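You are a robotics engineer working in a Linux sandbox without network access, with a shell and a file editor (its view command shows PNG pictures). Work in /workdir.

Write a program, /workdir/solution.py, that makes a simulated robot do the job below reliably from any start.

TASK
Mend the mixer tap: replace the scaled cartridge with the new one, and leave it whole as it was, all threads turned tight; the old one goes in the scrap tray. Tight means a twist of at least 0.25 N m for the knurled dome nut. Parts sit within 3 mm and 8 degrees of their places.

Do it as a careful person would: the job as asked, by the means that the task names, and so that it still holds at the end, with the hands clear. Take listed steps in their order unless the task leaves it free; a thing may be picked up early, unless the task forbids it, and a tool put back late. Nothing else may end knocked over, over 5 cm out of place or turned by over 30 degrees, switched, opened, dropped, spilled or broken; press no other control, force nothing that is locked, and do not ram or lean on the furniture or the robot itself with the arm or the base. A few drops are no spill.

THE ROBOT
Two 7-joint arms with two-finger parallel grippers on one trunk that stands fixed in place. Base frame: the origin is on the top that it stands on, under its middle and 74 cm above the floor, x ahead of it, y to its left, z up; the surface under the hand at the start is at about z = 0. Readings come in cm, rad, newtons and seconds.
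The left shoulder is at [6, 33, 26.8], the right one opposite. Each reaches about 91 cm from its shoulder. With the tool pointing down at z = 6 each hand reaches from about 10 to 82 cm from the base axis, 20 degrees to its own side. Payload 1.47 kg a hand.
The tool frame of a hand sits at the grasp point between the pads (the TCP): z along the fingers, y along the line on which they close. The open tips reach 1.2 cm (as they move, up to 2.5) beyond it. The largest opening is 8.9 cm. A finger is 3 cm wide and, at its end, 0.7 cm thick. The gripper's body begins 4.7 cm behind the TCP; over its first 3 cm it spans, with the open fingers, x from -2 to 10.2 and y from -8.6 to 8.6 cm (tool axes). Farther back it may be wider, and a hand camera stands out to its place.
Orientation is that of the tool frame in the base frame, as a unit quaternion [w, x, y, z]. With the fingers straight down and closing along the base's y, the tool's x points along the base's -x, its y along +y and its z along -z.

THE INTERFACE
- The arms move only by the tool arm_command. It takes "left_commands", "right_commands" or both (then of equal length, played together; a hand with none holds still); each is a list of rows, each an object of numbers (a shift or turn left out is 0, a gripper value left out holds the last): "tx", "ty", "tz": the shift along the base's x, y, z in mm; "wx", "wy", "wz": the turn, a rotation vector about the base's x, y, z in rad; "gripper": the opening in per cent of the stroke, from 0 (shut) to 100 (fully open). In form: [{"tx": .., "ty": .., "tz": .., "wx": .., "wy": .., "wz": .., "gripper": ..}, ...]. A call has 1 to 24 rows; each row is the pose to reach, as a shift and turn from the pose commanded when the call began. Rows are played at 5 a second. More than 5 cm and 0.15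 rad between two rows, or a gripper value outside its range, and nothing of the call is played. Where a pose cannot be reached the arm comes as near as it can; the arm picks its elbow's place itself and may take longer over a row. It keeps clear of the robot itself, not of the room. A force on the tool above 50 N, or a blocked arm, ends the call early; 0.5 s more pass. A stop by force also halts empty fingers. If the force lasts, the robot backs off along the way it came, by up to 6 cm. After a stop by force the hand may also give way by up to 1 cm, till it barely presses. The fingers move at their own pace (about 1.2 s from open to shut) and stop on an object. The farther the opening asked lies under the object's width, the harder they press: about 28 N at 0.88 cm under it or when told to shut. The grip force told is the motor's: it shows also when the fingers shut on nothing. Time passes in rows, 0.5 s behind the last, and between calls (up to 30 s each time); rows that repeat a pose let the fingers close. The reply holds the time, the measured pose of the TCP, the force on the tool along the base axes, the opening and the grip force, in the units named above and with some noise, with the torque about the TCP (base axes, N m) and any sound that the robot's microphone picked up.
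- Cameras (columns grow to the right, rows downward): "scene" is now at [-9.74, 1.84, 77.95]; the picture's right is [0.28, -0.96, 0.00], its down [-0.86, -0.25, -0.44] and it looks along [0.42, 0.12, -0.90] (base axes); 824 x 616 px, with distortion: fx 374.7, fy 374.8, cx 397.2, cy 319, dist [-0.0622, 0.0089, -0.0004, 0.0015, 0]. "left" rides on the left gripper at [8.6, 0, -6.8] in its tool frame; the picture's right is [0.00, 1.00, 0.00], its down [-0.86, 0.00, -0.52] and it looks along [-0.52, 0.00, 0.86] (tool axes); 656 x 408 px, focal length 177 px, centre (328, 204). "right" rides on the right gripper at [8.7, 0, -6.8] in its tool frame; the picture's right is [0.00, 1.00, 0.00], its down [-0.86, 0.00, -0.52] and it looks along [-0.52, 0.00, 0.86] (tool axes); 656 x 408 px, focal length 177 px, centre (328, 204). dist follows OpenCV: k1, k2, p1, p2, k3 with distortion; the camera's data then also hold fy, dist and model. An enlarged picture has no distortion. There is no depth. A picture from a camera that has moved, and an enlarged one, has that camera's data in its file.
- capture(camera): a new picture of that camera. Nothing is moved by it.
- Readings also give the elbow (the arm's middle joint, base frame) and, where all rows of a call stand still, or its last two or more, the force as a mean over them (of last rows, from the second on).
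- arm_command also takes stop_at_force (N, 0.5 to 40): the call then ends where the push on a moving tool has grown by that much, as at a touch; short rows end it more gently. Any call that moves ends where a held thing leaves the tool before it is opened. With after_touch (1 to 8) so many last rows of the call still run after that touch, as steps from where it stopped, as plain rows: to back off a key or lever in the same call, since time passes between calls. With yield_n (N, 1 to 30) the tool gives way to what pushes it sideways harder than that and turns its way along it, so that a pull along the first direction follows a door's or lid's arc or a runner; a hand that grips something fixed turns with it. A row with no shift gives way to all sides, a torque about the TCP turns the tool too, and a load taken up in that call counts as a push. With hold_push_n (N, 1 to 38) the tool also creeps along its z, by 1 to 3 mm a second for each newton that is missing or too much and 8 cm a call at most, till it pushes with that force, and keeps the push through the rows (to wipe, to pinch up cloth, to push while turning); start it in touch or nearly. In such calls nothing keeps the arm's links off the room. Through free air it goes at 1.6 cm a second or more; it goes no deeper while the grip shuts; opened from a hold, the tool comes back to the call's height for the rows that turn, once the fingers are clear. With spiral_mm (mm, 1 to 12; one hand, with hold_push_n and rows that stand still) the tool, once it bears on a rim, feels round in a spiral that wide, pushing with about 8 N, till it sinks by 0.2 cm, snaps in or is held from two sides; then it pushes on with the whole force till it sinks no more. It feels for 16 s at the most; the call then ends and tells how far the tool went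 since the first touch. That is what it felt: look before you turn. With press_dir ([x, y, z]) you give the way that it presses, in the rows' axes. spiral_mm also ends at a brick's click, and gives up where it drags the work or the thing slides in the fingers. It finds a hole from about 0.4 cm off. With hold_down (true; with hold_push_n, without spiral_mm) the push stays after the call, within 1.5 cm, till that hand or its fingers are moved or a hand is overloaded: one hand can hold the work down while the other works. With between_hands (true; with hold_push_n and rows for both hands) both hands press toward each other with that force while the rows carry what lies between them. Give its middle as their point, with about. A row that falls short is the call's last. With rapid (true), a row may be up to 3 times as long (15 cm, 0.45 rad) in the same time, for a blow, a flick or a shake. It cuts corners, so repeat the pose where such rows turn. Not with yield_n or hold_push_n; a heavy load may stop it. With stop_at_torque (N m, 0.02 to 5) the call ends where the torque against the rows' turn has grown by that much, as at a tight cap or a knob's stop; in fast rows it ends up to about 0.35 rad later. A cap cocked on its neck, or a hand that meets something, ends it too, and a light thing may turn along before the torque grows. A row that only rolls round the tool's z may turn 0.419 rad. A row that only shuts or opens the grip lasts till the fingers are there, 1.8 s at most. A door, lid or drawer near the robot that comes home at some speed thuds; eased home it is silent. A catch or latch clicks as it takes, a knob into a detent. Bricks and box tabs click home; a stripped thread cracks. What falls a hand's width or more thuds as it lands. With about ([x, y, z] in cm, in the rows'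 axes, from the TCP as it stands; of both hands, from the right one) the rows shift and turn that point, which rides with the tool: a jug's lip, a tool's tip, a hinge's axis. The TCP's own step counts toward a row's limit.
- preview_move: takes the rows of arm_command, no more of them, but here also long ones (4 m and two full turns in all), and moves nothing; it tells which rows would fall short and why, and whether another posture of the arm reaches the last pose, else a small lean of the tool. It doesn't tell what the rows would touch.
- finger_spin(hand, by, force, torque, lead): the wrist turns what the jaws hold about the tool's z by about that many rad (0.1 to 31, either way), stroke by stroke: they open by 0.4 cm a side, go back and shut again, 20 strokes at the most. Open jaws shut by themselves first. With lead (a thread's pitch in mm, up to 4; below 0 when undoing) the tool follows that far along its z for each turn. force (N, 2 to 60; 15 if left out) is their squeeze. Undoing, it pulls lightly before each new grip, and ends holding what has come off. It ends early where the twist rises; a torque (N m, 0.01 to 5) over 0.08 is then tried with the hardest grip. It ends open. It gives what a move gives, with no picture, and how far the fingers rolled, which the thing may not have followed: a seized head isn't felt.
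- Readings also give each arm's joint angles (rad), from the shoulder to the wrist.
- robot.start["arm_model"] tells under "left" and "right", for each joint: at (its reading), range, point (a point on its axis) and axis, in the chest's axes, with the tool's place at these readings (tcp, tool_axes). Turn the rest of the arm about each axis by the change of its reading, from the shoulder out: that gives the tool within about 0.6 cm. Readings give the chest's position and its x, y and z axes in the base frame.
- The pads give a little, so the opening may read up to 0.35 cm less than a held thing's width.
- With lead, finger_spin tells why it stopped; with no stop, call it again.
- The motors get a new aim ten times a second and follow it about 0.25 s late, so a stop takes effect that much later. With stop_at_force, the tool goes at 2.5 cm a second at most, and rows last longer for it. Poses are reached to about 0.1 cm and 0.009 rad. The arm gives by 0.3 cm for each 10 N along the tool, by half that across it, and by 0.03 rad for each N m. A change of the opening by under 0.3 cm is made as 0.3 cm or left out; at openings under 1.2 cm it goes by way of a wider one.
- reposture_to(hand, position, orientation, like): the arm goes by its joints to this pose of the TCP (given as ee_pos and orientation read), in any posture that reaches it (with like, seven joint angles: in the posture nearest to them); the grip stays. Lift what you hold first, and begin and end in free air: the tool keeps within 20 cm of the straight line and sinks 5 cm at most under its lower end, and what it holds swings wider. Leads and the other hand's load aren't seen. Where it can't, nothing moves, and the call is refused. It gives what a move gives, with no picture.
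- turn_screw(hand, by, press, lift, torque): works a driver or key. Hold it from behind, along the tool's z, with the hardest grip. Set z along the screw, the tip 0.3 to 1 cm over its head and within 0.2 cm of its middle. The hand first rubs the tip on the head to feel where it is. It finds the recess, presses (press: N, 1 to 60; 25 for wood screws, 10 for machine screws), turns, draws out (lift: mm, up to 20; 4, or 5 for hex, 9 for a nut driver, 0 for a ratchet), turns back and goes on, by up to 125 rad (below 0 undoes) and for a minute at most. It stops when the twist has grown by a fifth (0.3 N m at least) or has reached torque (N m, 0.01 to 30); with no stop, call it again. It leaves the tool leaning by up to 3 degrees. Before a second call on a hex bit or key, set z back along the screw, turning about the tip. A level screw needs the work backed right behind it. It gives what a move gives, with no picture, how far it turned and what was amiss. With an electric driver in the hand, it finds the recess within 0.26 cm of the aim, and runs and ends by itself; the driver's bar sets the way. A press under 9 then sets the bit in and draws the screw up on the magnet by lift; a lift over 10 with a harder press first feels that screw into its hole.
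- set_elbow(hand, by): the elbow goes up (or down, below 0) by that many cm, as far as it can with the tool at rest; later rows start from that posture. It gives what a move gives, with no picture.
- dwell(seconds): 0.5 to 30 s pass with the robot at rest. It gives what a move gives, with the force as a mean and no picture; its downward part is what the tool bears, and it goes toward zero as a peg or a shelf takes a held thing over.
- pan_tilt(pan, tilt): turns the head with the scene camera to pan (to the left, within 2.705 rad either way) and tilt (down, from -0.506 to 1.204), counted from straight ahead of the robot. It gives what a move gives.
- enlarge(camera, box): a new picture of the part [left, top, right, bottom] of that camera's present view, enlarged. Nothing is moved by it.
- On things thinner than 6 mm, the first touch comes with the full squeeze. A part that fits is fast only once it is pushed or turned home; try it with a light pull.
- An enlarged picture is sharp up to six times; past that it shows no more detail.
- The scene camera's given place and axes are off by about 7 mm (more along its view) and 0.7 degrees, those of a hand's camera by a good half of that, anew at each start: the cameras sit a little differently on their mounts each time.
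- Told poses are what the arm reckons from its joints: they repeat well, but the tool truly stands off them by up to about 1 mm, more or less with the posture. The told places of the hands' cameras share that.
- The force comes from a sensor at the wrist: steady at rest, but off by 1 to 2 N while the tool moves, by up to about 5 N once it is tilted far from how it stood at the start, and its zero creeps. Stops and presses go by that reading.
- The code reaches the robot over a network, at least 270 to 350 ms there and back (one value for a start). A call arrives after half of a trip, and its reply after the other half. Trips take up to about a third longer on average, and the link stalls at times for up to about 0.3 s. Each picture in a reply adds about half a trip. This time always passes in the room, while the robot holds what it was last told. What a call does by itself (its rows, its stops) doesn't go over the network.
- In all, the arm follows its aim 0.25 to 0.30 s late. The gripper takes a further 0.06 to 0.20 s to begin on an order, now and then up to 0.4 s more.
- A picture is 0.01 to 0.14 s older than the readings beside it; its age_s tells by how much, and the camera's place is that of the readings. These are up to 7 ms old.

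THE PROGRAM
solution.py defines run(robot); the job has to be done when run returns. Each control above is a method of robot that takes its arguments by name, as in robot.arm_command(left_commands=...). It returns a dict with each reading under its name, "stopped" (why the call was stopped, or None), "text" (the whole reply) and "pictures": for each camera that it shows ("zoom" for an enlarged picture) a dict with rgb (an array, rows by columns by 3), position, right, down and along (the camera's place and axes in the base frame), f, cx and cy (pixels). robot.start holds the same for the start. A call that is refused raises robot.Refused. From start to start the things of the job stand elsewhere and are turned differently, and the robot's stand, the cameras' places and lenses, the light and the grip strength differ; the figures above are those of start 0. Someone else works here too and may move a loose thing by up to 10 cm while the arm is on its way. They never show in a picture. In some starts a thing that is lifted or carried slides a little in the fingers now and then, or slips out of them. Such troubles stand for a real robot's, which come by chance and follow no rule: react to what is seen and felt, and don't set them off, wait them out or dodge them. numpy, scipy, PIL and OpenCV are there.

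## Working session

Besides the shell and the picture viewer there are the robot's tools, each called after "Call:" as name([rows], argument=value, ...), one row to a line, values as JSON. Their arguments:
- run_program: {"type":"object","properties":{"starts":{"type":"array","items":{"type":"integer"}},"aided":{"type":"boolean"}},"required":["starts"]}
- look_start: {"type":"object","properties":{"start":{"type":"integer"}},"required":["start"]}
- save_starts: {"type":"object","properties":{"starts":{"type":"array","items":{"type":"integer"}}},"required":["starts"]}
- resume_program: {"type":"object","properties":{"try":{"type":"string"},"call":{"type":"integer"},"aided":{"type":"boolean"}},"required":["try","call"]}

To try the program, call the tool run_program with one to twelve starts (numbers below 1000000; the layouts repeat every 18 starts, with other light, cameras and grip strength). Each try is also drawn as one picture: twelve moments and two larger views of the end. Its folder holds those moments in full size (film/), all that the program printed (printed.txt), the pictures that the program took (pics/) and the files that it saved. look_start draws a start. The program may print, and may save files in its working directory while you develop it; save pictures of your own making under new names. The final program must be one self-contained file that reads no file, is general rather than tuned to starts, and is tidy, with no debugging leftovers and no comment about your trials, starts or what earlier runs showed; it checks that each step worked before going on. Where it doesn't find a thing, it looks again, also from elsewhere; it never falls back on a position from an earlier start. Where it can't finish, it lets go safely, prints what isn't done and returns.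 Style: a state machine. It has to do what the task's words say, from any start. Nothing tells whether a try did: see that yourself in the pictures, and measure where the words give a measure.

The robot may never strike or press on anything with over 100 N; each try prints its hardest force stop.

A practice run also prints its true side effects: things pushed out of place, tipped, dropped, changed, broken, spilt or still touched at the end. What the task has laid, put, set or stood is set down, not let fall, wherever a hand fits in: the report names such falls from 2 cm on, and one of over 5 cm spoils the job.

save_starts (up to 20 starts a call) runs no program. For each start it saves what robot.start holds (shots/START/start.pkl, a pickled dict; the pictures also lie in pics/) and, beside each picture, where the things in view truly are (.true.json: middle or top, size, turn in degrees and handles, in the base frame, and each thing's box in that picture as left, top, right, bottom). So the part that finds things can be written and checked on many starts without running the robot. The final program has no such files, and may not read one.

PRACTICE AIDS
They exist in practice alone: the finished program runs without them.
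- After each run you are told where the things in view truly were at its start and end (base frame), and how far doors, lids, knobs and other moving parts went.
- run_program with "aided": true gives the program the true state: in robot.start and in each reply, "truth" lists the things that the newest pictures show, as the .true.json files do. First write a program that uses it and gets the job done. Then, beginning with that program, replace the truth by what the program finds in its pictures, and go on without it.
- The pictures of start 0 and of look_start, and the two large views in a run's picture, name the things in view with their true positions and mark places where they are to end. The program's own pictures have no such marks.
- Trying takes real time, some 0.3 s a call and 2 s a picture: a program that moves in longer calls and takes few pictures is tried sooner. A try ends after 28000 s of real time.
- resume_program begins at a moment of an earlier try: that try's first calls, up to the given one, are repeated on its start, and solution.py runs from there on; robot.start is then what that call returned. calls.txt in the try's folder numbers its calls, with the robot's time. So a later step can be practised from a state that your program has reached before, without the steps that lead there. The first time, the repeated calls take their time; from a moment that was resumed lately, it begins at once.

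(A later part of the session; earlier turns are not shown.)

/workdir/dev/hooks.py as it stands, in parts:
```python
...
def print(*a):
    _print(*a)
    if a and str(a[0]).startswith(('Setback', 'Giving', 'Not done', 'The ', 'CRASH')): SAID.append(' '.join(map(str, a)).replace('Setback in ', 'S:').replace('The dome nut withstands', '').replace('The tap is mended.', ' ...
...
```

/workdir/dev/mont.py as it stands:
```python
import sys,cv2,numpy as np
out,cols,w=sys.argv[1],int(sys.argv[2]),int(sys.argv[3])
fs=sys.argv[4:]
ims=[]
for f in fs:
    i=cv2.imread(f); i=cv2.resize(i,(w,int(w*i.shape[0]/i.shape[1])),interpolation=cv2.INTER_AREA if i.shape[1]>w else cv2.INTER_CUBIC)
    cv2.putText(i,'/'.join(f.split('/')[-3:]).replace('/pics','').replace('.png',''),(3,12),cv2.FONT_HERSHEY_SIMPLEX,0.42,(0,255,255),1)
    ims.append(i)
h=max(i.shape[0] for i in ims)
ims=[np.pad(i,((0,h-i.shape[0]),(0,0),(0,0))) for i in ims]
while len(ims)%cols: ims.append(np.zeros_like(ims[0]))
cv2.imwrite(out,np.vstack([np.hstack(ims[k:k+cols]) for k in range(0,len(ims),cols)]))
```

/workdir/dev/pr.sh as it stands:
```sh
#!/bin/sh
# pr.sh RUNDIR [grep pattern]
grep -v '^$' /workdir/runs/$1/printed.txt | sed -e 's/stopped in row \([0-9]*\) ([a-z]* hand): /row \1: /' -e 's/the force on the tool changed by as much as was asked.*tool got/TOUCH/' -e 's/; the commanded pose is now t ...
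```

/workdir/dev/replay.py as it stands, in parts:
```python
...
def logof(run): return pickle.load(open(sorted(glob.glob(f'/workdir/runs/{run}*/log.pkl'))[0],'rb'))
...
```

Call:
run_program(starts=[28,112,114,201,202,208,304,313,326,335,336,337], aided=true)

```text
start 28: the program ran to its end; ended at 664 s after 363 calls; force stops 0; side effects: none; picture: runs/046_start28/film.png
truly, at the start (base frame, cm): new cartridge middle [11.0, 1.0, 3.3], turned -133.0 degrees; knurled dome nut middle [18.0, 10.0, 10.9], turned 0.0 degrees; tap lever middle [18.0, 6.5, 14.1], turned 0.0 degrees; scrap top [24.3, -12.0, 0.4], turned -140.0 degrees; leaflet middle [51.4, 10.8, 13.3], turned -100.0 degrees; scrap tray middle [24.3, -12.0, 1.5], turned -140.0 degrees
truly, at the end (base frame, cm): knurled dome nut middle [18.0, 10.0, 10.9], turned -71.0 degrees; tap lever middle [18.0, 6.6, 14.1], turned 0.0 degrees; scaled cartridge middle [24.4, -12.0, 3.7], turned -41.0 degrees; scrap top [24.3, -12.0, 0.4], turned -140.0 degrees; scrap tray middle [24.3, -12.0, 1.5], turned -140.0 degrees; leaflet middle [51.4, 10.8, 13.3], turned -100.0 degrees
                                                                                                                                                                                                                                                                                                                                                                                                                                                                                                                                                                                                                                                                                                                                                                                                                                                                                                                                                                                                                                                                                                                                                                                                                                                  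                                                                                                                                                                                                                                                                                                                                                                                                                                                                                                                                                                                                                                                                                                                                                                                                                                                                                                                                                                                                                                                                                                                                                                                                                                                                                                                        .
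SUMMARY  0.45 N m. | OK

start 112: the program ran to its end; ended at 806 s after 433 calls; force stops 0; side effects: none; picture: runs/046_start112/film.png
truly, at the start (base frame, cm): new cartridge middle [18.6, 25.5, 3.3], turned -87.0 degrees; knurled dome nut middle [33.9, 22.6, 10.9], turned -45.0 degrees; tap lever middle [31.5, 20.2, 14.1], turned -45.0 degrees; scrap top [17.7, -7.7, 0.4], turned -137.0 degrees; leaflet middle [50.4, 11.0, 13.3], turned -129.0 degrees; scrap tray middle [17.7, -7.7, 1.5], turned -137.0 degrees
truly, at the end (base frame, cm): new cartridge middle [34.0, 22.6, 11.0], turned -45.0 degrees; knurled dome nut middle [33.9, 22.6, 10.9], turned -62.0 degrees; tap lever middle [31.5, 20.1, 14.1], turned -44.0 degrees; scaled cartridge middle [18.2, -7.8, 3.7], turned 107.0 degrees; scrap top [17.7, -7.7, 0.4], turned -137.0 degrees; scrap tray middle [17.7, -7.7, 1.5], turned -137.0 degrees; leaflet middle [50.4, 11.0, 13.3], turned -129.0 degrees
                                                                                                                                                                                                                                                                                                                                                                                                                                                                                                                                                                                                                                                                                                                                                                                                                                                                                                                                                                                                                                                                                                                                                                                                                                                                                                                                                                                                                                     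                                                                                                                                                                                                                                                                                                                                                                                                                                                                                                                                                                                                                                                                                                                                                                                                                                                                                                                     .
SUMMARY S:undoing the dome nut: the dome nut slipped out of the fingers. | S:fitting the new cartridge: the new cartridge slipped out of the fingers. |  0.47 N m. | S:setting the lever on: the lever slipped out of the fingers. | OK

start 114: the program ran to its end; ended at 567 s after 316 calls; force stops 0; side effects: none; picture: runs/046_start114/film.png
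truly, at the start (base frame, cm): new cartridge middle [30.7, -1.2, 3.3], turned 9.0 degrees; knurled dome nut middle [19.8, -8.5, 10.9], turned 45.0 degrees; tap lever middle [22.2, -10.9, 14.1], turned 45.0 degrees; scrap top [49.8, -26.6, 0.4], turned -67.0 degrees; leaflet middle [48.1, 4.2, 13.3], turned -50.0 degrees
truly, at the end (base frame, cm): new cartridge middle [19.8, -8.4, 11.0], turned 45.0 degrees; knurled dome nut middle [19.8, -8.5, 10.9], turned 62.0 degrees; tap lever middle [22.3, -10.9, 14.1], turned 46.0 degrees; scaled cartridge middle [50.3, -26.5, 3.7], turned -82.0 degrees; scrap top [49.8, -26.6, 0.4], turned -67.0 degrees; scrap tray middle [49.8, -26.6, 1.5], turned -67.0 degrees; leaflet middle [48.1, 4.2, 13.3], turned -50.0 degrees
                                                                                                                                                                                                                                                                                                                                                                                                                                                                                                                                                                                                                                                                                                                                                                                                                                                                                                                                                                                                                                                                                                                                                                                                                                                                                                                                                                                                                                                                                                                                                                                                                                                                                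                                                                                                                                                                                                                                                                                                                                                                                                                                                                                                                                                                                                                                                                                                                                                                                                                                                                                          .
SUMMARY  0.64 N m. | OK

start 201: the program ran to its end; ended at 1024 s after 536 calls; force stops 0; side effects: none; picture: runs/046_start201/film.png
truly, at the start (base frame, cm): new cartridge middle [15.7, 23.6, 3.3], turned -70.0 degrees; knurled dome nut middle [23.0, 15.0, 10.9], turned 0.0 degrees; tap lever middle [23.0, 11.5, 14.1], turned 0.0 degrees; scrap top [29.2, -13.9, 0.4], turned -87.0 degrees; leaflet middle [53.1, 4.7, 13.3], turned -69.0 degrees; scrap tray middle [29.2, -13.9, 1.5], turned -87.0 degrees
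truly, at the end (base frame, cm): knurled dome nut middle [23.0, 15.0, 10.9], turned 4.0 degrees; tap lever middle [23.0, 11.6, 14.1], turned 1.0 degrees; scaled cartridge middle [29.4, -13.9, 3.7], turned -51.0 degrees; scrap top [29.2, -13.9, 0.4], turned -87.0 degrees; scrap tray middle [29.2, -13.9, 1.5], turned -87.0 degrees; leaflet middle [53.2, 4.7, 13.3], turned -69.0 degrees
                                                                                                                                                                                                                                                                                                                                                                                                                                                                                                                                                                                                                                                                                                                                                                                                                                                                                                                                                                                                                                                                                                                                                                                                                                                                                                                                                                                                                                                                                                                                                                                                                                                                                                                                                                                                                                                                                                                                                                                                                                                                                          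                                                                                                                                                                                                                                                                                                                                                .
SUMMARY S:taking the lever off: the lever slipped out of the fingers. |  0.46 N m. | S:setting the lever on: the lever slipped out of the fingers. | OK

start 202: the program ran to its end; ended at 671 s after 386 calls; force stops 0; side effects: none; picture: runs/046_start202/film.png
truly, at the start (base frame, cm): new cartridge middle [18.6, 25.5, 3.3], turned -87.0 degrees; knurled dome nut middle [33.9, 22.6, 10.9], turned -45.0 degrees; tap lever middle [31.5, 20.2, 14.1], turned -45.0 degrees; scrap top [17.7, -7.7, 0.4], turned -137.0 degrees; leaflet middle [50.4, 11.0, 13.3], turned -129.0 degrees
truly, at the end (base frame, cm): new cartridge middle [34.0, 22.6, 11.0], turned -45.0 degrees; knurled dome nut middle [33.9, 22.6, 10.9], turned -56.0 degrees; tap lever middle [31.5, 20.2, 14.1], turned -44.0 degrees; scaled cartridge middle [17.8, -7.8, 3.7], turned 106.0 degrees; scrap top [17.7, -7.7, 0.4], turned -137.0 degrees; scrap tray middle [17.7, -7.7, 1.5], turned -137.0 degrees; leaflet middle [50.4, 11.0, 13.3], turned -129.0 degrees
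                                                                                                                                                                                                                                                                                                                                                                                                                                                                                                                                                                                                                                                                                                                                                                                                                                                                                                                                                                                                                                                                                                                                                                                                                                                                                                                                                                                                                                                                                                                                                                                                                                                                                                                                                                                                                                                                                                                                                                                                                                                                                                                                                                                                                                                                                                                                                                                                                                                                                                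    .
SUMMARY S:setting the dome nut on: the dome nut slipped out of the fingers. |  0.44 N m. | OK

start 208: the program ran to its end; ended at 1251 s after 685 calls; force stops 0; side effects: mx nut on the floor; picture: runs/046_start208/film.png
truly, at the start (base frame, cm): new cartridge middle [11.0, 1.0, 3.3], turned -133.0 degrees; knurled dome nut middle [18.0, 10.0, 10.9], turned 0.0 degrees; tap lever middle [18.0, 6.5, 14.1], turned 0.0 degrees; scrap top [24.3, -12.0, 0.4], turned -140.0 degrees; leaflet middle [51.4, 10.8, 13.3], turned -100.0 degrees; scrap tray middle [24.3, -12.0, 1.5], turned -140.0 degrees
truly, at the end (base frame, cm): new cartridge middle [11.0, 1.0, 3.3], turned -133.0 degrees; knurled dome nut middle [-80.2, 124.7, -71.3], turned 35.0 degrees; tap lever middle [33.9, 11.0, 1.7], turned -33.0 degrees; scaled cartridge middle [18.0, 10.0, 11.0], turned 0.0 degrees; scrap top [24.3, -12.0, 0.4], turned -140.0 degrees
                                                                                                                                                                                                                                                                                                                                                                                                                                                                                                                                                                                                                                                                                                                                                                                                                                                                                                                                                                                                                                                                                                                                                                                                                                                                                                                                                                                                                                                                  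                                                                                                                                                                                                                                                                                                                                                                                                                                                                                                                                                                                                                                                                                                                                                                                                                                                                                 .
SUMMARY S:undoing the dome nut: the dome nut slipped out of the fingers. | Giving up in undoing the dome nut: the dome nut is nowhere to be seen. | Not done: undoing the dome nut; putting the scaled cartridge in the tray; fitting the new

start 304: the program ran to its end; ended at 396 s after 236 calls; force stops 0; side effects: none; picture: runs/046_start304/film.png
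truly, at the start (base frame, cm): new cartridge middle [3.1, 14.3, 3.3], turned 132.0 degrees; knurled dome nut middle [26.9, 15.6, 10.9], turned -45.0 degrees; tap lever middle [24.4, 13.1, 14.1], turned -45.0 degrees; scrap top [12.5, -4.6, 0.4], turned -130.0 degrees; leaflet middle [52.8, 0.1, 13.3], turned -150.0 degrees
truly, at the end (base frame, cm): new cartridge middle [26.9, 15.5, 11.2], turned 138.0 degrees; knurled dome nut middle [26.9, 15.6, 11.5], turned 59.0 degrees; tap lever middle [43.9, 13.0, 1.7], turned -40.0 degrees; scaled cartridge middle [12.5, -4.6, 3.7], turned -103.0 degrees; scrap top [12.5, -4.6, 0.4], turned -130.0 degrees; leaflet middle [52.8, 0.1, 13.3], turned -150.0 degrees; scrap tray middle [12.5, -4.6, 1.5], turned -130.0 degrees
                                                                                                                                                                                                                                                                                                                                                                                                                                                                                                                                                                                                                                                                                                                                                                                                                                                                                                                                                                                                                                                                                                                                                                                                                                                                                                                                                                                                                                                                                                                                                                                                                                                                            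                                                                                                                                                                                                                                                                                                                                                                   .
SUMMARY S:setting the dome nut on: the dome nut shifted in the fingers. | S:setting the dome nut on: the dome nut does not come off. | S:setting the dome nut on: the dome nut does not come off. | S:setting the dome nut on: the dome nut does not come off. | S:setting the dome nut on: the dome nut does not come off. | S:setting the dome nut on: the dome nut does not come off. | S:setting the dome nut on: the dome nut does not come off. | Not done: setting the dome nut on; tightening the dome nut; setting the lever on; pressing

start 313: the program ran to its end; ended at 643 s after 339 calls; force stops 0; side effects: none; picture: runs/046_start313/film.png
truly, at the start (base frame, cm): new cartridge middle [18.0, 14.4, 3.3], turned 73.0 degrees; knurled dome nut middle [33.9, 22.6, 10.9], turned -45.0 degrees; tap lever middle [31.5, 20.2, 14.1], turned -45.0 degrees; scrap top [23.7, -0.5, 0.4], turned 160.0 degrees; leaflet middle [56.4, 12.6, 13.3], turned -118.0 degrees
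truly, at the end (base frame, cm): knurled dome nut middle [33.9, 22.6, 10.9], turned -107.0 degrees; tap lever middle [31.5, 20.2, 14.1], turned -44.0 degrees; scaled cartridge middle [23.6, -0.3, 3.7], turned -152.0 degrees; scrap top [23.7, -0.5, 0.4], turned 160.0 degrees; scrap tray middle [23.7, -0.5, 1.5], turned 160.0 degrees; leaflet middle [56.4, 12.6, 13.3], turned -118.0 degrees
                                                                                                                                                                                                                                                                                                                                                                                                                                                                                                                                                                                                                                                                                                                                                                                                                                                                                                                                                                                                                                                                                                                                                                                                                                                                                                                                                                                                                                                                                                                                                                                                                                                                                                                                                                                                                                                                                                                                                                                                                                                                                     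                                                                                                                                                                                                                                                                                                                                                                                                                     .
SUMMARY  0.42 N m. | S:setting the lever on: the lever slipped out of the fingers. | OK

start 326: the program ran to its end; ended at 609 s after 329 calls; force stops 0; side effects: none; picture: runs/046_start326/film.png
truly, at the start (base frame, cm): new cartridge middle [11.0, 1.2, 3.3], turned 122.0 degrees; knurled dome nut middle [18.0, 15.0, 10.9], turned 0.0 degrees; tap lever middle [18.0, 11.5, 14.1], turned 0.0 degrees; scrap top [18.8, -15.9, 0.4], turned -118.0 degrees; leaflet middle [49.8, 3.4, 13.3], turned -103.0 degrees
truly, at the end (base frame, cm): new cartridge middle [18.0, 15.0, 11.0], turned 180.0 degrees; knurled dome nut middle [18.0, 15.0, 10.9], turned -58.0 degrees; tap lever middle [18.0, 11.5, 14.1], turned 0.0 degrees; scaled cartridge middle [20.0, -14.1, 3.7], turned -37.0 degrees; scrap top [18.8, -15.9, 0.4], turned -118.0 degrees; scrap tray middle [18.8, -15.9, 1.5], turned -118.0 degrees; leaflet middle [49.8, 3.4, 13.3], turned -103.0 degrees
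                                                                                                                                                                                                                                                                                                                                                                                                                                                                                                                                                                                                                                                                                                                                                                                                                                                                                                                                                                                                                                                                                                                                                                                                                                                                                                                                                                                                                                                                                                                                                                                                                                                                                                                                                                                                                                                                                                                                                                                                                                                                                                                                                                                                                                                                                                                                                                                                                                                                                                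                                                                          .
SUMMARY  0.55 N m. | OK

start 335: the program ran to its end; ended at 584 s after 315 calls; force stops 0; side effects: none; picture: runs/046_start335/film.png
truly, at the start (base frame, cm): new cartridge middle [48.5, -52.0, 3.3], turned -138.0 degrees; knurled dome nut middle [34.0, -22.6, 10.9], turned 45.0 degrees; tap lever middle [36.4, -25.1, 14.1], turned 45.0 degrees; scrap top [55.0, -33.9, 0.4], turned -28.0 degrees; leaflet middle [49.9, -0.1, 13.3], turned -47.0 degrees; scrap tray middle [55.0, -33.9, 1.5], turned -28.0 degrees
truly, at the end (base frame, cm): new cartridge middle [34.0, -22.6, 11.0], turned -135.0 degrees; knurled dome nut middle [34.0, -22.6, 10.9], turned 61.0 degrees; tap lever middle [36.4, -25.0, 14.1], turned 46.0 degrees; scaled cartridge middle [55.3, -33.9, 3.7], turned 89.0 degrees; scrap top [55.0, -33.9, 0.4], turned -28.0 degrees; scrap tray middle [55.0, -33.9, 1.5], turned -28.0 degrees; leaflet middle [49.9, -0.1, 13.3], turned -47.0 degrees
                                                                                                                                                                                                                                                                                                                                                                                                                                                                                                                                                                                                                                                                                                                                                                                                                                                                                                                                                                                                                                                                                                                                                                                                                                                                                                                                                       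                                                                                                                                                                                                                                                                                                                                                                                                                                                                                                                                                                                                                                                                                                                                                                                                                                                                                                                                                                                                                                                                                                                                                                                                                   .
SUMMARY  0.50 N m. | OK

start 336: the program ran to its end; ended at 1076 s after 597 calls; force stops 0; side effects: none; picture: runs/046_start336/film.png
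truly, at the start (base frame, cm): new cartridge middle [27.8, -19.1, 3.3], turned 55.0 degrees; knurled dome nut middle [23.0, -5.0, 10.9], turned 0.0 degrees; tap lever middle [23.0, -8.5, 14.1], turned 0.0 degrees; scrap top [20.8, -38.7, 0.4], turned -105.0 degrees; leaflet middle [49.8, 0.8, 13.3], turned -92.0 degrees; scrap tray middle [20.8, -38.7, 1.5], turned -105.0 degrees
truly, at the end (base frame, cm): new cartridge middle [23.0, -5.0, 11.0], turned 180.0 degrees; knurled dome nut middle [23.0, -5.0, 10.9], turned -14.0 degrees; tap lever middle [23.0, -8.5, 14.1], turned 0.0 degrees; scaled cartridge middle [20.9, -38.6, 3.7], turned -111.0 degrees; scrap top [20.8, -38.7, 0.4], turned -105.0 degrees; scrap tray middle [20.8, -38.7, 1.5], turned -105.0 degrees
                                                                                                                                                                                                                                                                                                                                                                                                                                                                                                                                                                                                                                                                                                                                                                                                                                                                                                                                                                                                                                                                                                                                                                                                                                                                                                                                                                                                                                                                                                                                                                                                                                                                        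                                                                                                                                                                                                                                                                                                                                                                                                                                                                                                                                                                                                                                                                                            .
SUMMARY S:setting the dome nut on: the dome nut slipped out of the fingers. |  0.45 N m. | S:setting the lever on: the lever slipped out of the fingers. | S:setting the lever on: the lever slipped out of the fingers. | OK

start 337: the program ran to its end; ended at 627 s after 343 calls; force stops 0; side effects: none; picture: runs/046_start337/film.png
truly, at the start (base frame, cm): new cartridge middle [20.2, -29.8, 3.3], turned -167.0 degrees; knurled dome nut middle [19.8, -8.5, 10.9], turned 45.0 degrees; tap lever middle [22.2, -10.9, 14.1], turned 45.0 degrees; scrap top [36.3, -39.7, 0.4], turned -79.0 degrees; leaflet middle [36.8, 6.1, 13.3], turned -25.0 degrees; scrap tray middle [36.3, -39.7, 1.5], turned -79.0 degrees
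truly, at the end (base frame, cm): new cartridge middle [19.8, -8.4, 11.0], turned -135.0 degrees; knurled dome nut middle [19.8, -8.5, 10.9], turned 56.0 degrees; tap lever middle [22.3, -10.9, 14.1], turned 45.0 degrees; scaled cartridge middle [36.5, -39.5, 3.7], turned -102.0 degrees; scrap top [36.3, -39.7, 0.4], turned -79.0 degrees; scrap tray middle [36.3, -39.7, 1.5], turned -79.0 degrees; leaflet middle [36.8, 6.1, 13.3], turned -25.0 degrees
                                                                                                                                                                                                                                                                                                                                                                                                                                                                                                                                                                                                                                                                                                                                                                                                                                                                                                                                                                                                                                                                                                                                                                                                                                                                                                                                                                                                                                                                                                                                                                                                                                                                                                                                                                                                                                                                                                                                                                                                                      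                                                                                                                                                                                                                                                                                                                                                                                                                                                                                                                                                    .
SUMMARY  0.58 N m. | OK
```

```bash
cd /workdir; dev/pr.sh 046_start304 | grep -v stroke | tail -70
```

```text
[46 t67] == remove_lever cpu 15
[52 t79]  right took lever lean 0 roll -0.4 w 3.8 square True
[53 t82]     right stopped: None ['heard: pop'] p [26.85, 15.6, 17.45] F [0.1, -0.2, -1.1] w 3.8
[54 t83]   park lever stance 0
[60 t89]   load lever seen True at [46.18 15.62  7.5 ] yaw -40 tilt 0 | err [ 0.1  0.  -0.1] 0deg truetilt 0
[63 t94]     right stopped: row 7: TOUCH p [46.18, 15.66, 2.66] F [0.3, 0.2, 0.6] w 3.8
[63 t94]   lowered lever to [46.17 15.63  0.  ] left -0.05
[66 t97]   examine lever right merit 0.68 at [46.17 15.66  0.01] yaw -40 tilt 0 | err [ 0.1   0.04 -0.  ] 0deg truetilt 0
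[66 t97] == remove_nut cpu 16
[73 t110]  right took nut lean 0 roll -0.1 w 5.28 square True
[79 t118]     right stopped: row 5: TOUCH p [26.89, 15.58, 12.18] F [-0.2, 1.0, 0.3] w 5.28
[87 t134]     right stopped: row 4: TOUCH p [26.95, 15.62, 12.38] F [1.9, -1.2, -0.2] w 5.2
[95 t150]     right stopped: row 6: TOUCH p [26.96, 15.6, 12.47] F [1.3, -0.6, 0.0] w 5.28
[103 t166]     right stopped: row 5: TOUCH p [26.92, 15.6, 12.62] F [1.6, 0.1, 0.0] w 5.28
[111 t182]     right stopped: row 5: TOUCH p [26.92, 15.58, 12.76] F [1.6, 0.0, 0.2] w 5.28
[121 t204]   park nut stance 0
[127 t212]   load nut seen True at [ 23.98 -11.02   6.83] yaw -24 tilt 0 | err [ 0.08 -0.02 -0.08] 0deg truetilt 1
[130 t218]     right stopped: row 7: TOUCH p [23.94, -11.09, 3.15] F [0.3, -0.1, 0.1] w 5.24
[130 t218]   lowered nut to [ 24. -11.   0.] left -0.05
[133 t221]   examine nut right merit 0.82 at [ 23.95 -10.98   0.09] yaw -30 tilt 0 | err [0.05 0.03 0.08] 0deg truetilt 0
[133 t221] == scrap_old cpu 17
[141 t239]  right took old lean 0 roll -0.4 w 1.0 square True
[148 t249]   examine tray right merit 0.95 at [12.47 -4.64 -0.  ] yaw 50 tilt 0 | err [-0.03 -0.03 -0.02] -0deg truetilt 0
[152 t253]   examine tray right merit 0.98 at [12.49 -4.65 -0.01] yaw 50 tilt 0 | err [-0.01 -0.05 -0.03] -0deg truetilt 0
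[153 t253]   load old seen True at [12.47 -4.63  7.86] yaw -103 tilt 0 | err [-0.04  0.07 -0.04] 0deg truetilt 1
[156 t259]     right stopped: row 7: TOUCH p [12.48, -4.54, 7.3] F [-0.2, -0.5, 0.4] w 1.0
[156 t259]   lowered old to [12.47 -4.64  0.4 ] left -0.08
[159 t262]   examine old right merit 0.82 at [12.54 -4.62  0.4 ] yaw -104 tilt 0 | err [ 0.05 -0.01 -0.  ] -1deg truetilt 0
[159 t262] == fit_cartridge cpu 24
[165 t271]   examine new right merit 0.82 at [ 3.1 14.4  0. ] yaw -48 tilt 0 | err [ 0.01  0.09 -0.  ] 0deg truetilt 0
[171 t277]   examine new right merit 0.81 at [ 3.09 14.39  0.01] yaw -48 tilt 0 | err [-0.01  0.08  0.  ] -0deg truetilt 0
[174 t283]  right took new lean 0 roll -0.9 w 1.0 square True
[180 t291]   load new seen True at [26.9  15.54 12.09] yaw -46 tilt 0 | err [ 0.1  -0.05 -0.12] -1deg truetilt 0
[183 t296]     right stopped: row 8: TOUCH p [26.83, 15.62, 16.61] F [0.4, 0.1, 0.4] w 1.0
[183 t296]   lowered new to [26.87 15.6   7.7 ] left 1.88
[201 t322]   pressed to [26.91 15.6  14.59]
[204 t325]   examine new right merit 0.72 at [26.87 15.61  7.57] yaw -46 tilt 0 | err [-0.03  0.01 -0.13] -1deg truetilt 0
[204 t325] == fit_nut cpu 26
[208 t332]   examine nut right merit 0.97 at [ 23.94 -11.04   0.05] yaw -30 tilt 0 | err [ 0.05 -0.05  0.04] 0deg truetilt 0
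[211 t339]  right took nut lean 0 roll -1.4 w 5.24 square True
[216 t346]   load nut seen True at [26.93 15.65 15.2 ] yaw 60 tilt 0 | err [0.13 0.06 0.1 ] 0deg truetilt 0
[219 t353]     right stopped: row 15: TOUCH p [26.93, 15.59, 14.03] F [0.9, -0.6, 0.5] w 5.12
[219 t353]   lowered nut to [26.87 15.6   9.6 ] left 1.34
[220 t369]     right stopped: row 3: the held thing left the tool p [26.76, 15.04, 15.36] F [-1.1, 0.8, 0.4] w 1.23
Setback in setting the dome nut on: the dome nut shifted in the fingers.
[221 t372] == take_stock cpu 26
[223 t374]     right stopped: row 4: TOUCH p [26.73, 14.95, 15.47] F [-3.3, -2.2, 2.2] w 1.2
Setback in setting the dome nut on: the dome nut does not come off.
[223 t374] == take_stock cpu 27
[225 t376]     right stopped: row 4: TOUCH p [26.74, 14.95, 15.51] F [-3.6, -3.3, -1.6] w 1.2
Setback in setting the dome nut on: the dome nut does not come off.
[225 t376] == take_stock cpu 27
[227 t378]     right stopped: row 4: TOUCH p [26.74, 14.99, 15.5] F [-4.0, -4.4, -3.5] w 1.2
Setback in setting the dome nut on: the dome nut does not come off.
[227 t378] == take_stock cpu 27
[229 t380]     right stopped: row 3: TOUCH p [26.75, 14.99, 15.52] F [-4.3, -4.3, -4.0] w 1.2
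Setback in setting the dome nut on: the dome nut does not come off.
[229 t380] == take_stock cpu 28
[231 t383]     right stopped: row 3: TOUCH p [26.76, 15.0, 15.53] F [-4.5, -4.3, -4.1] w 1.2
Setback in setting the dome nut on: the dome nut does not come off.
[231 t383] == take_stock cpu 28
[233 t385]     right stopped: row 3: TOUCH p [26.76, 15.0, 15.53] F [-4.4, -4.2, -4.2] w 1.2
Setback in setting the dome nut on: the dome nut does not come off.
[233 t385] == withdraw cpu 28
[234 t386]     right stopped: row 3: TOUCH p [26.77, 15.0, 15.54] F [-4.5, -4.2, -4.2] w 1.2
[235 t388]     right stopped: row 2: TOUCH p [26.78, 15.04, 15.53] F [-2.9, -2.9, -4.5] w 1.2
Not done: setting the dome nut on; tightening the dome nut; setting the lever on; pressing the lever home; the last look
[237 t396] END cpu 28
.                                                                                                                                                                                                       
SUMMARY S:setting the dome nut on: the dome nut shifted in the fingers. | S:setting the dome nut on: the dome nut does not come off. | S:setting the dome nut on: the dome nut does not come off. | S:se
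```

```bash
cd /workdir; dev/pr.sh 046_start208 | grep -v stroke | head -50; cat dev/a1.py; cat dev/slips.py
```

```text
[1 t0] == survey cpu 1
[2 t0]   examine leaflet right merit 0.80 at [52.11 11.31  0.2 ] yaw -100 tilt 1 | err [ 0.66  0.31 -0.14] 0deg truetilt 0
[2 t0]   seek leaflet merit 0.80
[3 t0]   examine whole left merit 0.86 at [17.33  9.92 -0.1 ] yaw 0 tilt 0
[3 t0]   seek whole merit 0.86
[4 t0]   examine tray left merit 1.00 at [ 23.83 -11.9   -0.  ] yaw 41 tilt 0 | err [-0.47  0.11 -0.01] 1deg truetilt 0 BAD
[4 t0]   seek tray merit 1.00
[5 t0]   examine new scene merit 0.40 at [10.59  0.45  0.  ] yaw 61 tilt 0 | err [-0.4  -0.55 -0.  ] 14deg truetilt 0 BAD
[6 t0]   examine new scene merit 0.37 at [10.58  0.45  0.  ] yaw 61 tilt 0 | err [-0.41 -0.55 -0.  ] 14deg truetilt 0 BAD
[7 t0]   examine new scene merit 0.39 at [10.58  0.45  0.  ] yaw 61 tilt 0 | err [-0.41 -0.55 -0.  ] 14deg truetilt 0 BAD
[8 t0]   examine new scene merit 0.38 at [10.58  0.45  0.  ] yaw 60 tilt 0 | err [-0.41 -0.55 -0.  ] 13deg truetilt 0 BAD
[8 t0]   seek new merit 0.40
[18 t26]   examine new right merit 0.45 at [10.96  0.71 -0.  ] yaw 41 tilt 0 | err [-0.03 -0.3  -0.  ] -6deg truetilt 0
[19 t26]   examine new right merit 0.44 at [10.96  0.7  -0.  ] yaw 41 tilt 0 | err [-0.04 -0.3  -0.01] -6deg truetilt 0
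[20 t26]   examine new right merit 0.48 at [10.96  0.7  -0.  ] yaw 48 tilt 0 | err [-0.03 -0.3  -0.01] 1deg truetilt 0 BAD
[21 t26]   examine new right merit 0.49 at [10.99  0.7  -0.  ] yaw 42 tilt 0 | err [-0.  -0.3 -0. ] -5deg truetilt 0
[21 t26]   seek new merit 0.49
[29 t41]   examine new left merit 0.47 at [10.4   1.06  0.  ] yaw -177 tilt 0 | err [-0.6   0.06 -0.  ] -44deg truetilt 0 BAD
[30 t41]   examine new left merit 0.48 at [10.4   1.06  0.  ] yaw -177 tilt 0 | err [-0.6   0.06 -0.  ] -44deg truetilt 0 BAD
[31 t41]   examine new left merit 0.48 at [10.4   1.06  0.  ] yaw 48 tilt 0 | err [-0.6   0.05 -0.  ] 1deg truetilt 0 BAD
[32 t41]   examine new left merit 0.47 at [10.4   1.06  0.  ] yaw -177 tilt 0 | err [-0.6   0.06 -0.  ] -44deg truetilt 0 BAD
[32 t41]   seek new merit 0.48
[41 t60]   examine new right merit 0.60 at [10.87  2.32  0.02] yaw 46 tilt 0 | err [-0.13  1.31  0.02] -1deg truetilt 0 BAD
[42 t60]   examine new right merit 0.59 at [10.88  2.32  0.02] yaw 47 tilt 0 | err [-0.12  1.32  0.02] -0deg truetilt 0 BAD
[43 t60]   examine new right merit 0.57 at [10.87  2.33  0.02] yaw 46 tilt 0 | err [-0.12  1.32  0.02] -1deg truetilt 0 BAD
[44 t60]   examine new right merit 0.60 at [10.88  2.32  0.02] yaw 47 tilt 0 | err [-0.12  1.32  0.02] -0deg truetilt 0 BAD
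[44 t60]   seek new merit 0.60
[44 t60] == measure_tap cpu 22
[80 t122]   calibrated right 8 tap [18.06 10.03 -0.  ] 0.1 [18.0, 10.0, 10.9] 0.0 [-0.2  -0.25 -0.15] [ 0.12 -0.36 -0.57]
[85 t132]   examine leaflet right merit 0.91 at [51.57 10.73  0.02] yaw -100 tilt 0 | err [ 0.09 -0.03 -0.09] 0deg truetilt 0
[85 t132] == remove_lever cpu 28
[93 t146]  right took lever lean 0 roll 0.3 w 3.8 square True
[94 t149]     right stopped: None ['heard: pop'] p [18.05, 10.02, 17.42] F [0.8, -0.1, -1.1] w 3.8
[95 t150]   park lever stance 0
[100 t155]   load lever seen True at [35.86 13.88  7.56] yaw -32 tilt 0 | err [0.16 0.09 0.05] 0deg truetilt 0
[103 t161]     right stopped: row 6: TOUCH p [35.81, 13.93, 2.71] F [0.8, 0.5, 0.5] w 3.8
[103 t161]   lowered lever to [35.83 13.87  0.  ] left 0.04
[106 t164]   examine lever right merit 0.82 at [35.87 13.94  0.01] yaw -33 tilt 0 | err [0.12 0.07 0.01] 0deg truetilt 0
[106 t164] == remove_nut cpu 29
[114 t179]  right took nut lean 0 roll 0.0 w 5.29 square True
[120 t187]     right stopped: row 5: TOUCH p [18.01, 9.98, 12.23] F [0.3, -0.5, 0.2] w 5.29
[128 t203]     right stopped: row 5: TOUCH p [18.08, 10.03, 12.3] F [0.6, -0.1, 0.4] w 5.24
[136 t219]     right stopped: row 5: TOUCH p [18.07, 10.0, 12.42] F [0.4, -0.4, 0.6] w 5.24
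[144 t236]     right stopped: row 5: TOUCH p [18.07, 10.04, 12.5] F [0.5, 0.2, 0.4] w 5.29
[152 t252]     right stopped: row 4: TOUCH p [18.05, 10.0, 12.64] F [0.6, -0.4, 0.3] w 5.29
[162 t274]   park nut stance 0
[164 t279]     right stopped: row 15: the held thing left the tool ['heard: thud'] p [23.26, 18.86, 19.77] F [0.5, -0.3, 0.4] w 0.32
[165 t282]     dwell right stopped: None ['heard: thud, thud'] p [23.26, 18.86, 19.77] F [0.6, -0.4, 0.4] w 0.0
Setback in undoing the dome nut: the dome nut slipped out of the fingers.
[165 t282] == take_stock cpu 30
# a1.py RUN first last : joints and model gaps of logged calls
import sys; from vis import *; from replay import logof, unpack
run=sys.argv[1]; L=logof(run); S=pickle.load(open(glob.glob(f'/workdir/runs/{run}*/seen.pkl')[0],'rb'))
st=unpack(L[0][2]); l=StillLink(st); arms=[Arm(l,a) for a in('right','left')]; room=Room(arms)
for c in('scene','left','right'): room.mat.add(View(st['pictures'][c]))
for i in range(int(sys.argv[2]),int(sys.argv[3])):
    n,a,r=L[i]
    if n in('capture','enlarge'): continue
    side='left' if 'left_commands' in a or a.get('hand')=='left' else 'right'; arm=arms[side=='left']
    if n=='preview_move': print(i,'preview',r['text'][:260].replace('\n',' ')); continue
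    l.now=r; room.poses=[s for s in S if s[1]<=i][-1][3]; b=arm.link_balls(arm.joints); P=arm.posture(arm.pose)
    mast=min((s.distance(b[:,:3])-b[:,3]).min() for s in CAMERA_MAST)
    print(i,n[:9],side,len(a.get(side+'_commands',[])),place_of(arm.pose),'lean',round(np.degrees(lean_of(arm.pose))),'j',arm.joints,'gap %.1f wall %.1f mast %.1f'%(room.link_gap(arm,arm.joints),(room.mat.room_ahead(b[:,:3])-b[:,3]).min(),mast),'nat',None if P is None else round(room.link_gap(arm,P),1), r['stopped'] and r['stopped'][:60], r['text'][:200] if 'out of reach' in r['text'] else '')
import replay,glob,numpy as np,os,sys
np.set_printoptions(precision=1,suppress=True,linewidth=200,legacy='1.25')
for d in sorted(glob.glob('/workdir/runs/0*')):
    name=os.path.basename(d)
    if name[:3]<'016' or name[:3] in('026',) or not os.path.exists(d+'/log.pkl') or (len(sys.argv)>1 and name[:3]<sys.argv[1]): continue
    txt=open(d+'/printed.txt').read()
    if 'slipped' not in txt and 'shifted' not in txt: continue
    L=replay.pickle.load(open(d+'/log.pkl','rb'))
    for i,(n,a,r) in enumerate(L):
        if 'left the tool' in (r.get('stopped') or ''):
            side=a.get('hand') or ('left' if 'left_commands' in a else 'right'); k=i-1
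            while k>0 and not(L[k][0]=='arm_command' and side+'_commands' in L[k][1] and L[k][1][side+'_commands'][-1].get('gripper')==0): k-=1
            g=L[k][2]; p0,p=np.array(g[side+'_ee_pos']),np.array(r[side+'_ee_pos']); w=g[side+'_grip_width']
            tn='tap lever' if 3.6<w<4.1 else 'knurled dome nut' if w>5 else 'cartridge'
            T=[t for e in L[i:i+40] for t in e[2].get('truth',[]) if tn in t['name']]
            tap=[t for t in L[0][2].get('truth',[]) if t['name']=='knurled dome nut']
            print(name,i,tn,'grip at',p0,'lost at',p-p0,f"dt {r['t']-g['t']:.1f}",'tap',tap and tap[0]['centre'][:2],'->',list({(t['name'][:3],tuple(t['centre']),t.get('tilt')) for t in T})[:2])
```

```bash
cd /workdir/dev; cat k1.py; python k1.py 046_start304 211 212 213 214 215 216 217 218 219 220 2>&1 | cut -c1-900; ls ../runs/046_start304/pics | tail -8; ls ../runs/046_start304/film
```

```text
from replay import *
np.set_printoptions(precision=2,suppress=True,linewidth=190,legacy='1.25')
L=logof(sys.argv[1])
for i in map(int,sys.argv[2:]):
    n,a,r=L[i]; side='left' if 'left_commands' in a or a.get('hand')=='left' else 'right'
    rows=a.get(side+'_commands')
    print(i,n,{k:v for k,v in a.items() if 'commands' not in k},rows and (len(rows),{k:round(v,2) for k,v in rows[-1].items() if abs(v)>.005 or k=='gripper'}),'->',r.get(side+'_ee_pos'),r.get(side+'_ft_force'),r.get(side+'_moment'),r.get(side+'_grip_width'))
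211 arm_command {} (3, {'tz': 25.0}) -> [23.97, -11.1, 5.13] [0.2, -0.2, -0.9] [0.05, 0.05, -0.03] 5.24
212 preview_move {} (23, {'tx': 29.18, 'ty': 266.45, 'tz': 188.94, 'wz': 1.57}) -> None None None None
213 arm_command {} (19, {'tx': 29.18, 'ty': 266.45, 'tz': 161.51, 'wz': 1.57}) -> [26.84, 15.63, 21.25] [0.1, -0.4, -1.0] [0.08, 0.03, -0.02] 5.2
214 arm_command {} (1, {'tz': -30.0}) -> [26.9, 15.65, 18.29] [-0.1, -0.7, -1.3] [0.12, 0.0, -0.02] 5.2
215 enlarge {'camera': 'right', 'box': [224.00496367904248, 186.8057031585929, 436.4282477053546, 318.9226237115431]} None -> None None None None
216 arm_command {} (1, {'tx': -0.35, 'ty': -0.06}) -> [26.86, 15.64, 18.27] [0.3, -0.3, -1.0] [0.06, 0.05, -0.02] 5.2
217 arm_command {} (1, {'tz': -3.66}) -> [26.76, 15.59, 17.9] [0.2, -0.4, -0.8] [0.07, 0.05, -0.02] 5.2
218 arm_command {'stop_at_force': 4} (20, {'tz': -59.05}) -> [26.93, 15.59, 14.03] [0.9, -0.6, 0.5] [0.11, 0.08, -0.05] 5.12
219 arm_command {'hold_push_n': 8, 'spiral_mm': 3} (3, {}) -> [26.76, 15.04, 15.36] [-1.1, 0.8, 0.4] [0.07, 0.04, -0.09] 1.23
220 dwell {'seconds': 2.0} None -> [26.78, 15.05, 15.36] [-2.2, -1.0, 1.0] [0.08, 0.13, -0.11] 1.23
213_zoom.json
213_zoom.png
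239_zoom.json
239_zoom.png
244_zoom.json
244_zoom.png
252_zoom.json
252_zoom.png
00_0s.png
01_23s.png
02_41s.png
03_67s.png
04_92s.png
05_118s.png
06_140s.png
07_178s.png
08_226s.png
09_281s.png
10_330s.png
11_396s.png
```

```bash
cd /workdir/dev; python - <<'E'
from replay import *
L=logof('046_start304')
for i in (126,129,210,218,219): print(i,L[i][0],L[i][2]['text'][:900],'\n')
for i in range(118,130): print(i,L[i][0],L[i][2].get('right_ee_pos'),L[i][2].get('right_grip_width'))
print([ (t['name'],t['centre'],t.get('tilt'),t['foot_top_z']) for t in L[215][2]['truth']])
E
ls ../runs/046_start304/pics | tail -14; python mont.py /tmp/m.png 2 800 ../runs/046_start304/pics/252_zoom.png ../runs/046_start304/film/11_396s.png
```

```text
126 enlarge 3.09 times; it has an f, cx and cy of its own 

129 arm_command t: 217.7
left_ee_pos: [28.49, 46.01, 37.98]
left_orientation: [0.0, 0.965, 0.261, 0.001]
left_ft_force: [0.0, -0.3, -0.1]
left_moment: [0.03, -0.01, 0.0]
left_grip_width: 8.88
left_grasp_force: 0.0
left_joint angles: [0.81, -1.091, -0.597, 2.15, -0.564, 1.937, 0.808]
left_elbow: [-8.39, 52.39, 44.2]
right_ee_pos: [23.94, -11.09, 3.15]
right_orientation: [-0.001, 0.761, 0.649, 0.001]
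right_ft_force: [0.3, -0.1, 0.1]
right_moment: [0.06, 0.01, -0.01]
right_grip_width: 5.24
right_grasp_force: 27.3
right_joint angles: [0.859, -0.161, 0.028, 2.913, 0.016, 0.386, -0.539]
right_elbow: [6.19, -32.52, 56.6]
right joints allow a turn about the tool's z of: [4.189, -2.618]
chest position: [-0.01, -0.01, 26.82]
chest axes: [[1.0, 0.0, 0.0], [0.0, 1.0, 0.0], [0.0, 0.0, 1.0]]
head pan, tilt: [0.222, 1.19]
stopped in row 7 (right hand): the force on the tool changed by as much as was asked; the command 

210 arm_command t: 338.8
left_ee_pos: [28.49, 46.01, 37.98]
left_orientation: [0.0, 0.965, 0.261, 0.001]
left_ft_force: [-0.2, -0.3, 0.1]
left_mean force: [-0.05, -0.33, 0.08]
left_moment: [0.04, -0.04, 0.0]
left_grip_width: 8.88
left_grasp_force: 0.0
left_joint angles: [0.808, -1.089, -0.597, 2.152, -0.562, 1.937, 0.806]
left_elbow: [-8.4, 52.29, 44.18]
right_ee_pos: [23.94, -11.06, 2.6]
right_orientation: [-0.002, 0.967, -0.256, -0.001]
right_ft_force: [0.4, -0.5, 0.5]
right_mean force: [0.16, -0.38, 0.42]
right_moment: [0.04, 0.07, -0.01]
right_grip_width: 5.24
right_grasp_force: 27.4
right_joint angles: [0.918, -0.134, -0.038, 2.913, -0.005, 0.36, 1.405]
right_elbow: [6.91, -32.1, 56.51]
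right joints allow a turn about the tool's z of: [1.745, -5.236]
chest position: [-0.01, -0.01, 26.82]
chest axes: [[1.0, 0.0, 0.0], [0.0, 1.0, 0.0], [0.0, 0.0, 1.0]]
head pan, tilt: [0.222, 1.19] 

218 arm_command t: 352.9
left_ee_pos: [28.49, 46.01, 37.98]
left_orientation: [0.0, 0.965, 0.261, 0.001]
left_ft_force: [-0.1, -0.4, 0.2]
left_moment: [0.05, -0.02, -0.01]
left_grip_width: 8.88
left_grasp_force: 0.0
left_joint angles: [0.808, -1.089, -0.597, 2.152, -0.562, 1.937, 0.806]
left_elbow: [-8.4, 52.29, 44.18]
right_ee_pos: [26.93, 15.59, 14.03]
right_orientation: [-0.001, 0.865, 0.502, 0.0]
right_ft_force: [0.9, -0.6, 0.5]
right_moment: [0.11, 0.08, -0.05]
right_grip_width: 5.12
right_grasp_force: 24.3
right_joint angles: [1.203, 0.288, -0.04, 1.936, 0.016, 0.916, 0.101]
right_elbow: [11.01, -20.59, 53.4]
right joints allow a turn about the tool's z of: [3.491, -3.316]
chest position: [-0.01, -0.01, 26.82]
chest axes: [[1.0, 0.0, 0.0], [0.0, 1.0, 0.0], [0.0, 0.0, 1.0]]
head pan, tilt: [0.222, 1.19]
stopped in row 15 (right hand): the force on the tool changed by as much as was asked; the comma 

219 arm_command t: 368.9
left_ee_pos: [28.49, 46.01, 37.98]
left_orientation: [0.0, 0.965, 0.261, 0.001]
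left_ft_force: [0.1, -0.3, 0.2]
left_mean force: [-0.07, -0.3, 0.12]
left_moment: [0.04, 0.0, 0.0]
left_grip_width: 8.88
left_grasp_force: 0.1
left_joint angles: [0.806, -1.089, -0.597, 2.152, -0.562, 1.936, 0.806]
left_elbow: [-8.4, 52.29, 44.18]
right_ee_pos: [26.76, 15.04, 15.36]
right_orientation: [-0.009, 0.861, 0.508, 0.007]
right_ft_force: [-1.1, 0.8, 0.4]
right_mean force: [0.75, -0.72, 6.77]
right_moment: [0.07, 0.04, -0.09]
right_grip_width: 1.23
right_grasp_force: 27.6
right_joint angles: [1.171, 0.241, -0.01, 1.967, 0.01, 0.913, 0.089]
right_elbow: [10.79, -21.91, 54.0]
right joints allow a turn about the tool's z of: [3.142, -3.316]
the right tool went since the first touch: [-0.15, -0.52, 1.31]
chest position: [-0.01, -0.01, 26.82]
chest axes: [[1.0, 0.0, 0.0], [0.0, 1.0, 0.0], [0.0, 0. 

118 arm_command [26.76, 15.6, 13.77] 5.24
119 arm_command [26.81, 15.58, 17.24] 5.24
120 arm_command [26.81, 15.64, 18.25] 5.24
121 preview_move None None
122 arm_command [23.91, -10.99, 19.77] 5.24
123 reposture_to [24.01, -11.03, 19.7] 5.24
124 arm_command [23.95, -11.07, 10.03] 5.24
125 capture None None
126 enlarge None None
127 arm_command [23.94, -11.09, 10.04] 5.24
128 arm_command [23.94, -11.11, 4.4] 5.24
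129 arm_command [23.94, -11.09, 3.15] 5.24
190_zoom.json
190_zoom.png
197_zoom.json
197_zoom.png
203_zoom.json
203_zoom.png
213_zoom.json
213_zoom.png
239_zoom.json
239_zoom.png
244_zoom.json
244_zoom.png
252_zoom.json
252_zoom.pngTraceback (most recent call last):
  File "<stdin>", line 5, in <module>
KeyError: 'centre'
```

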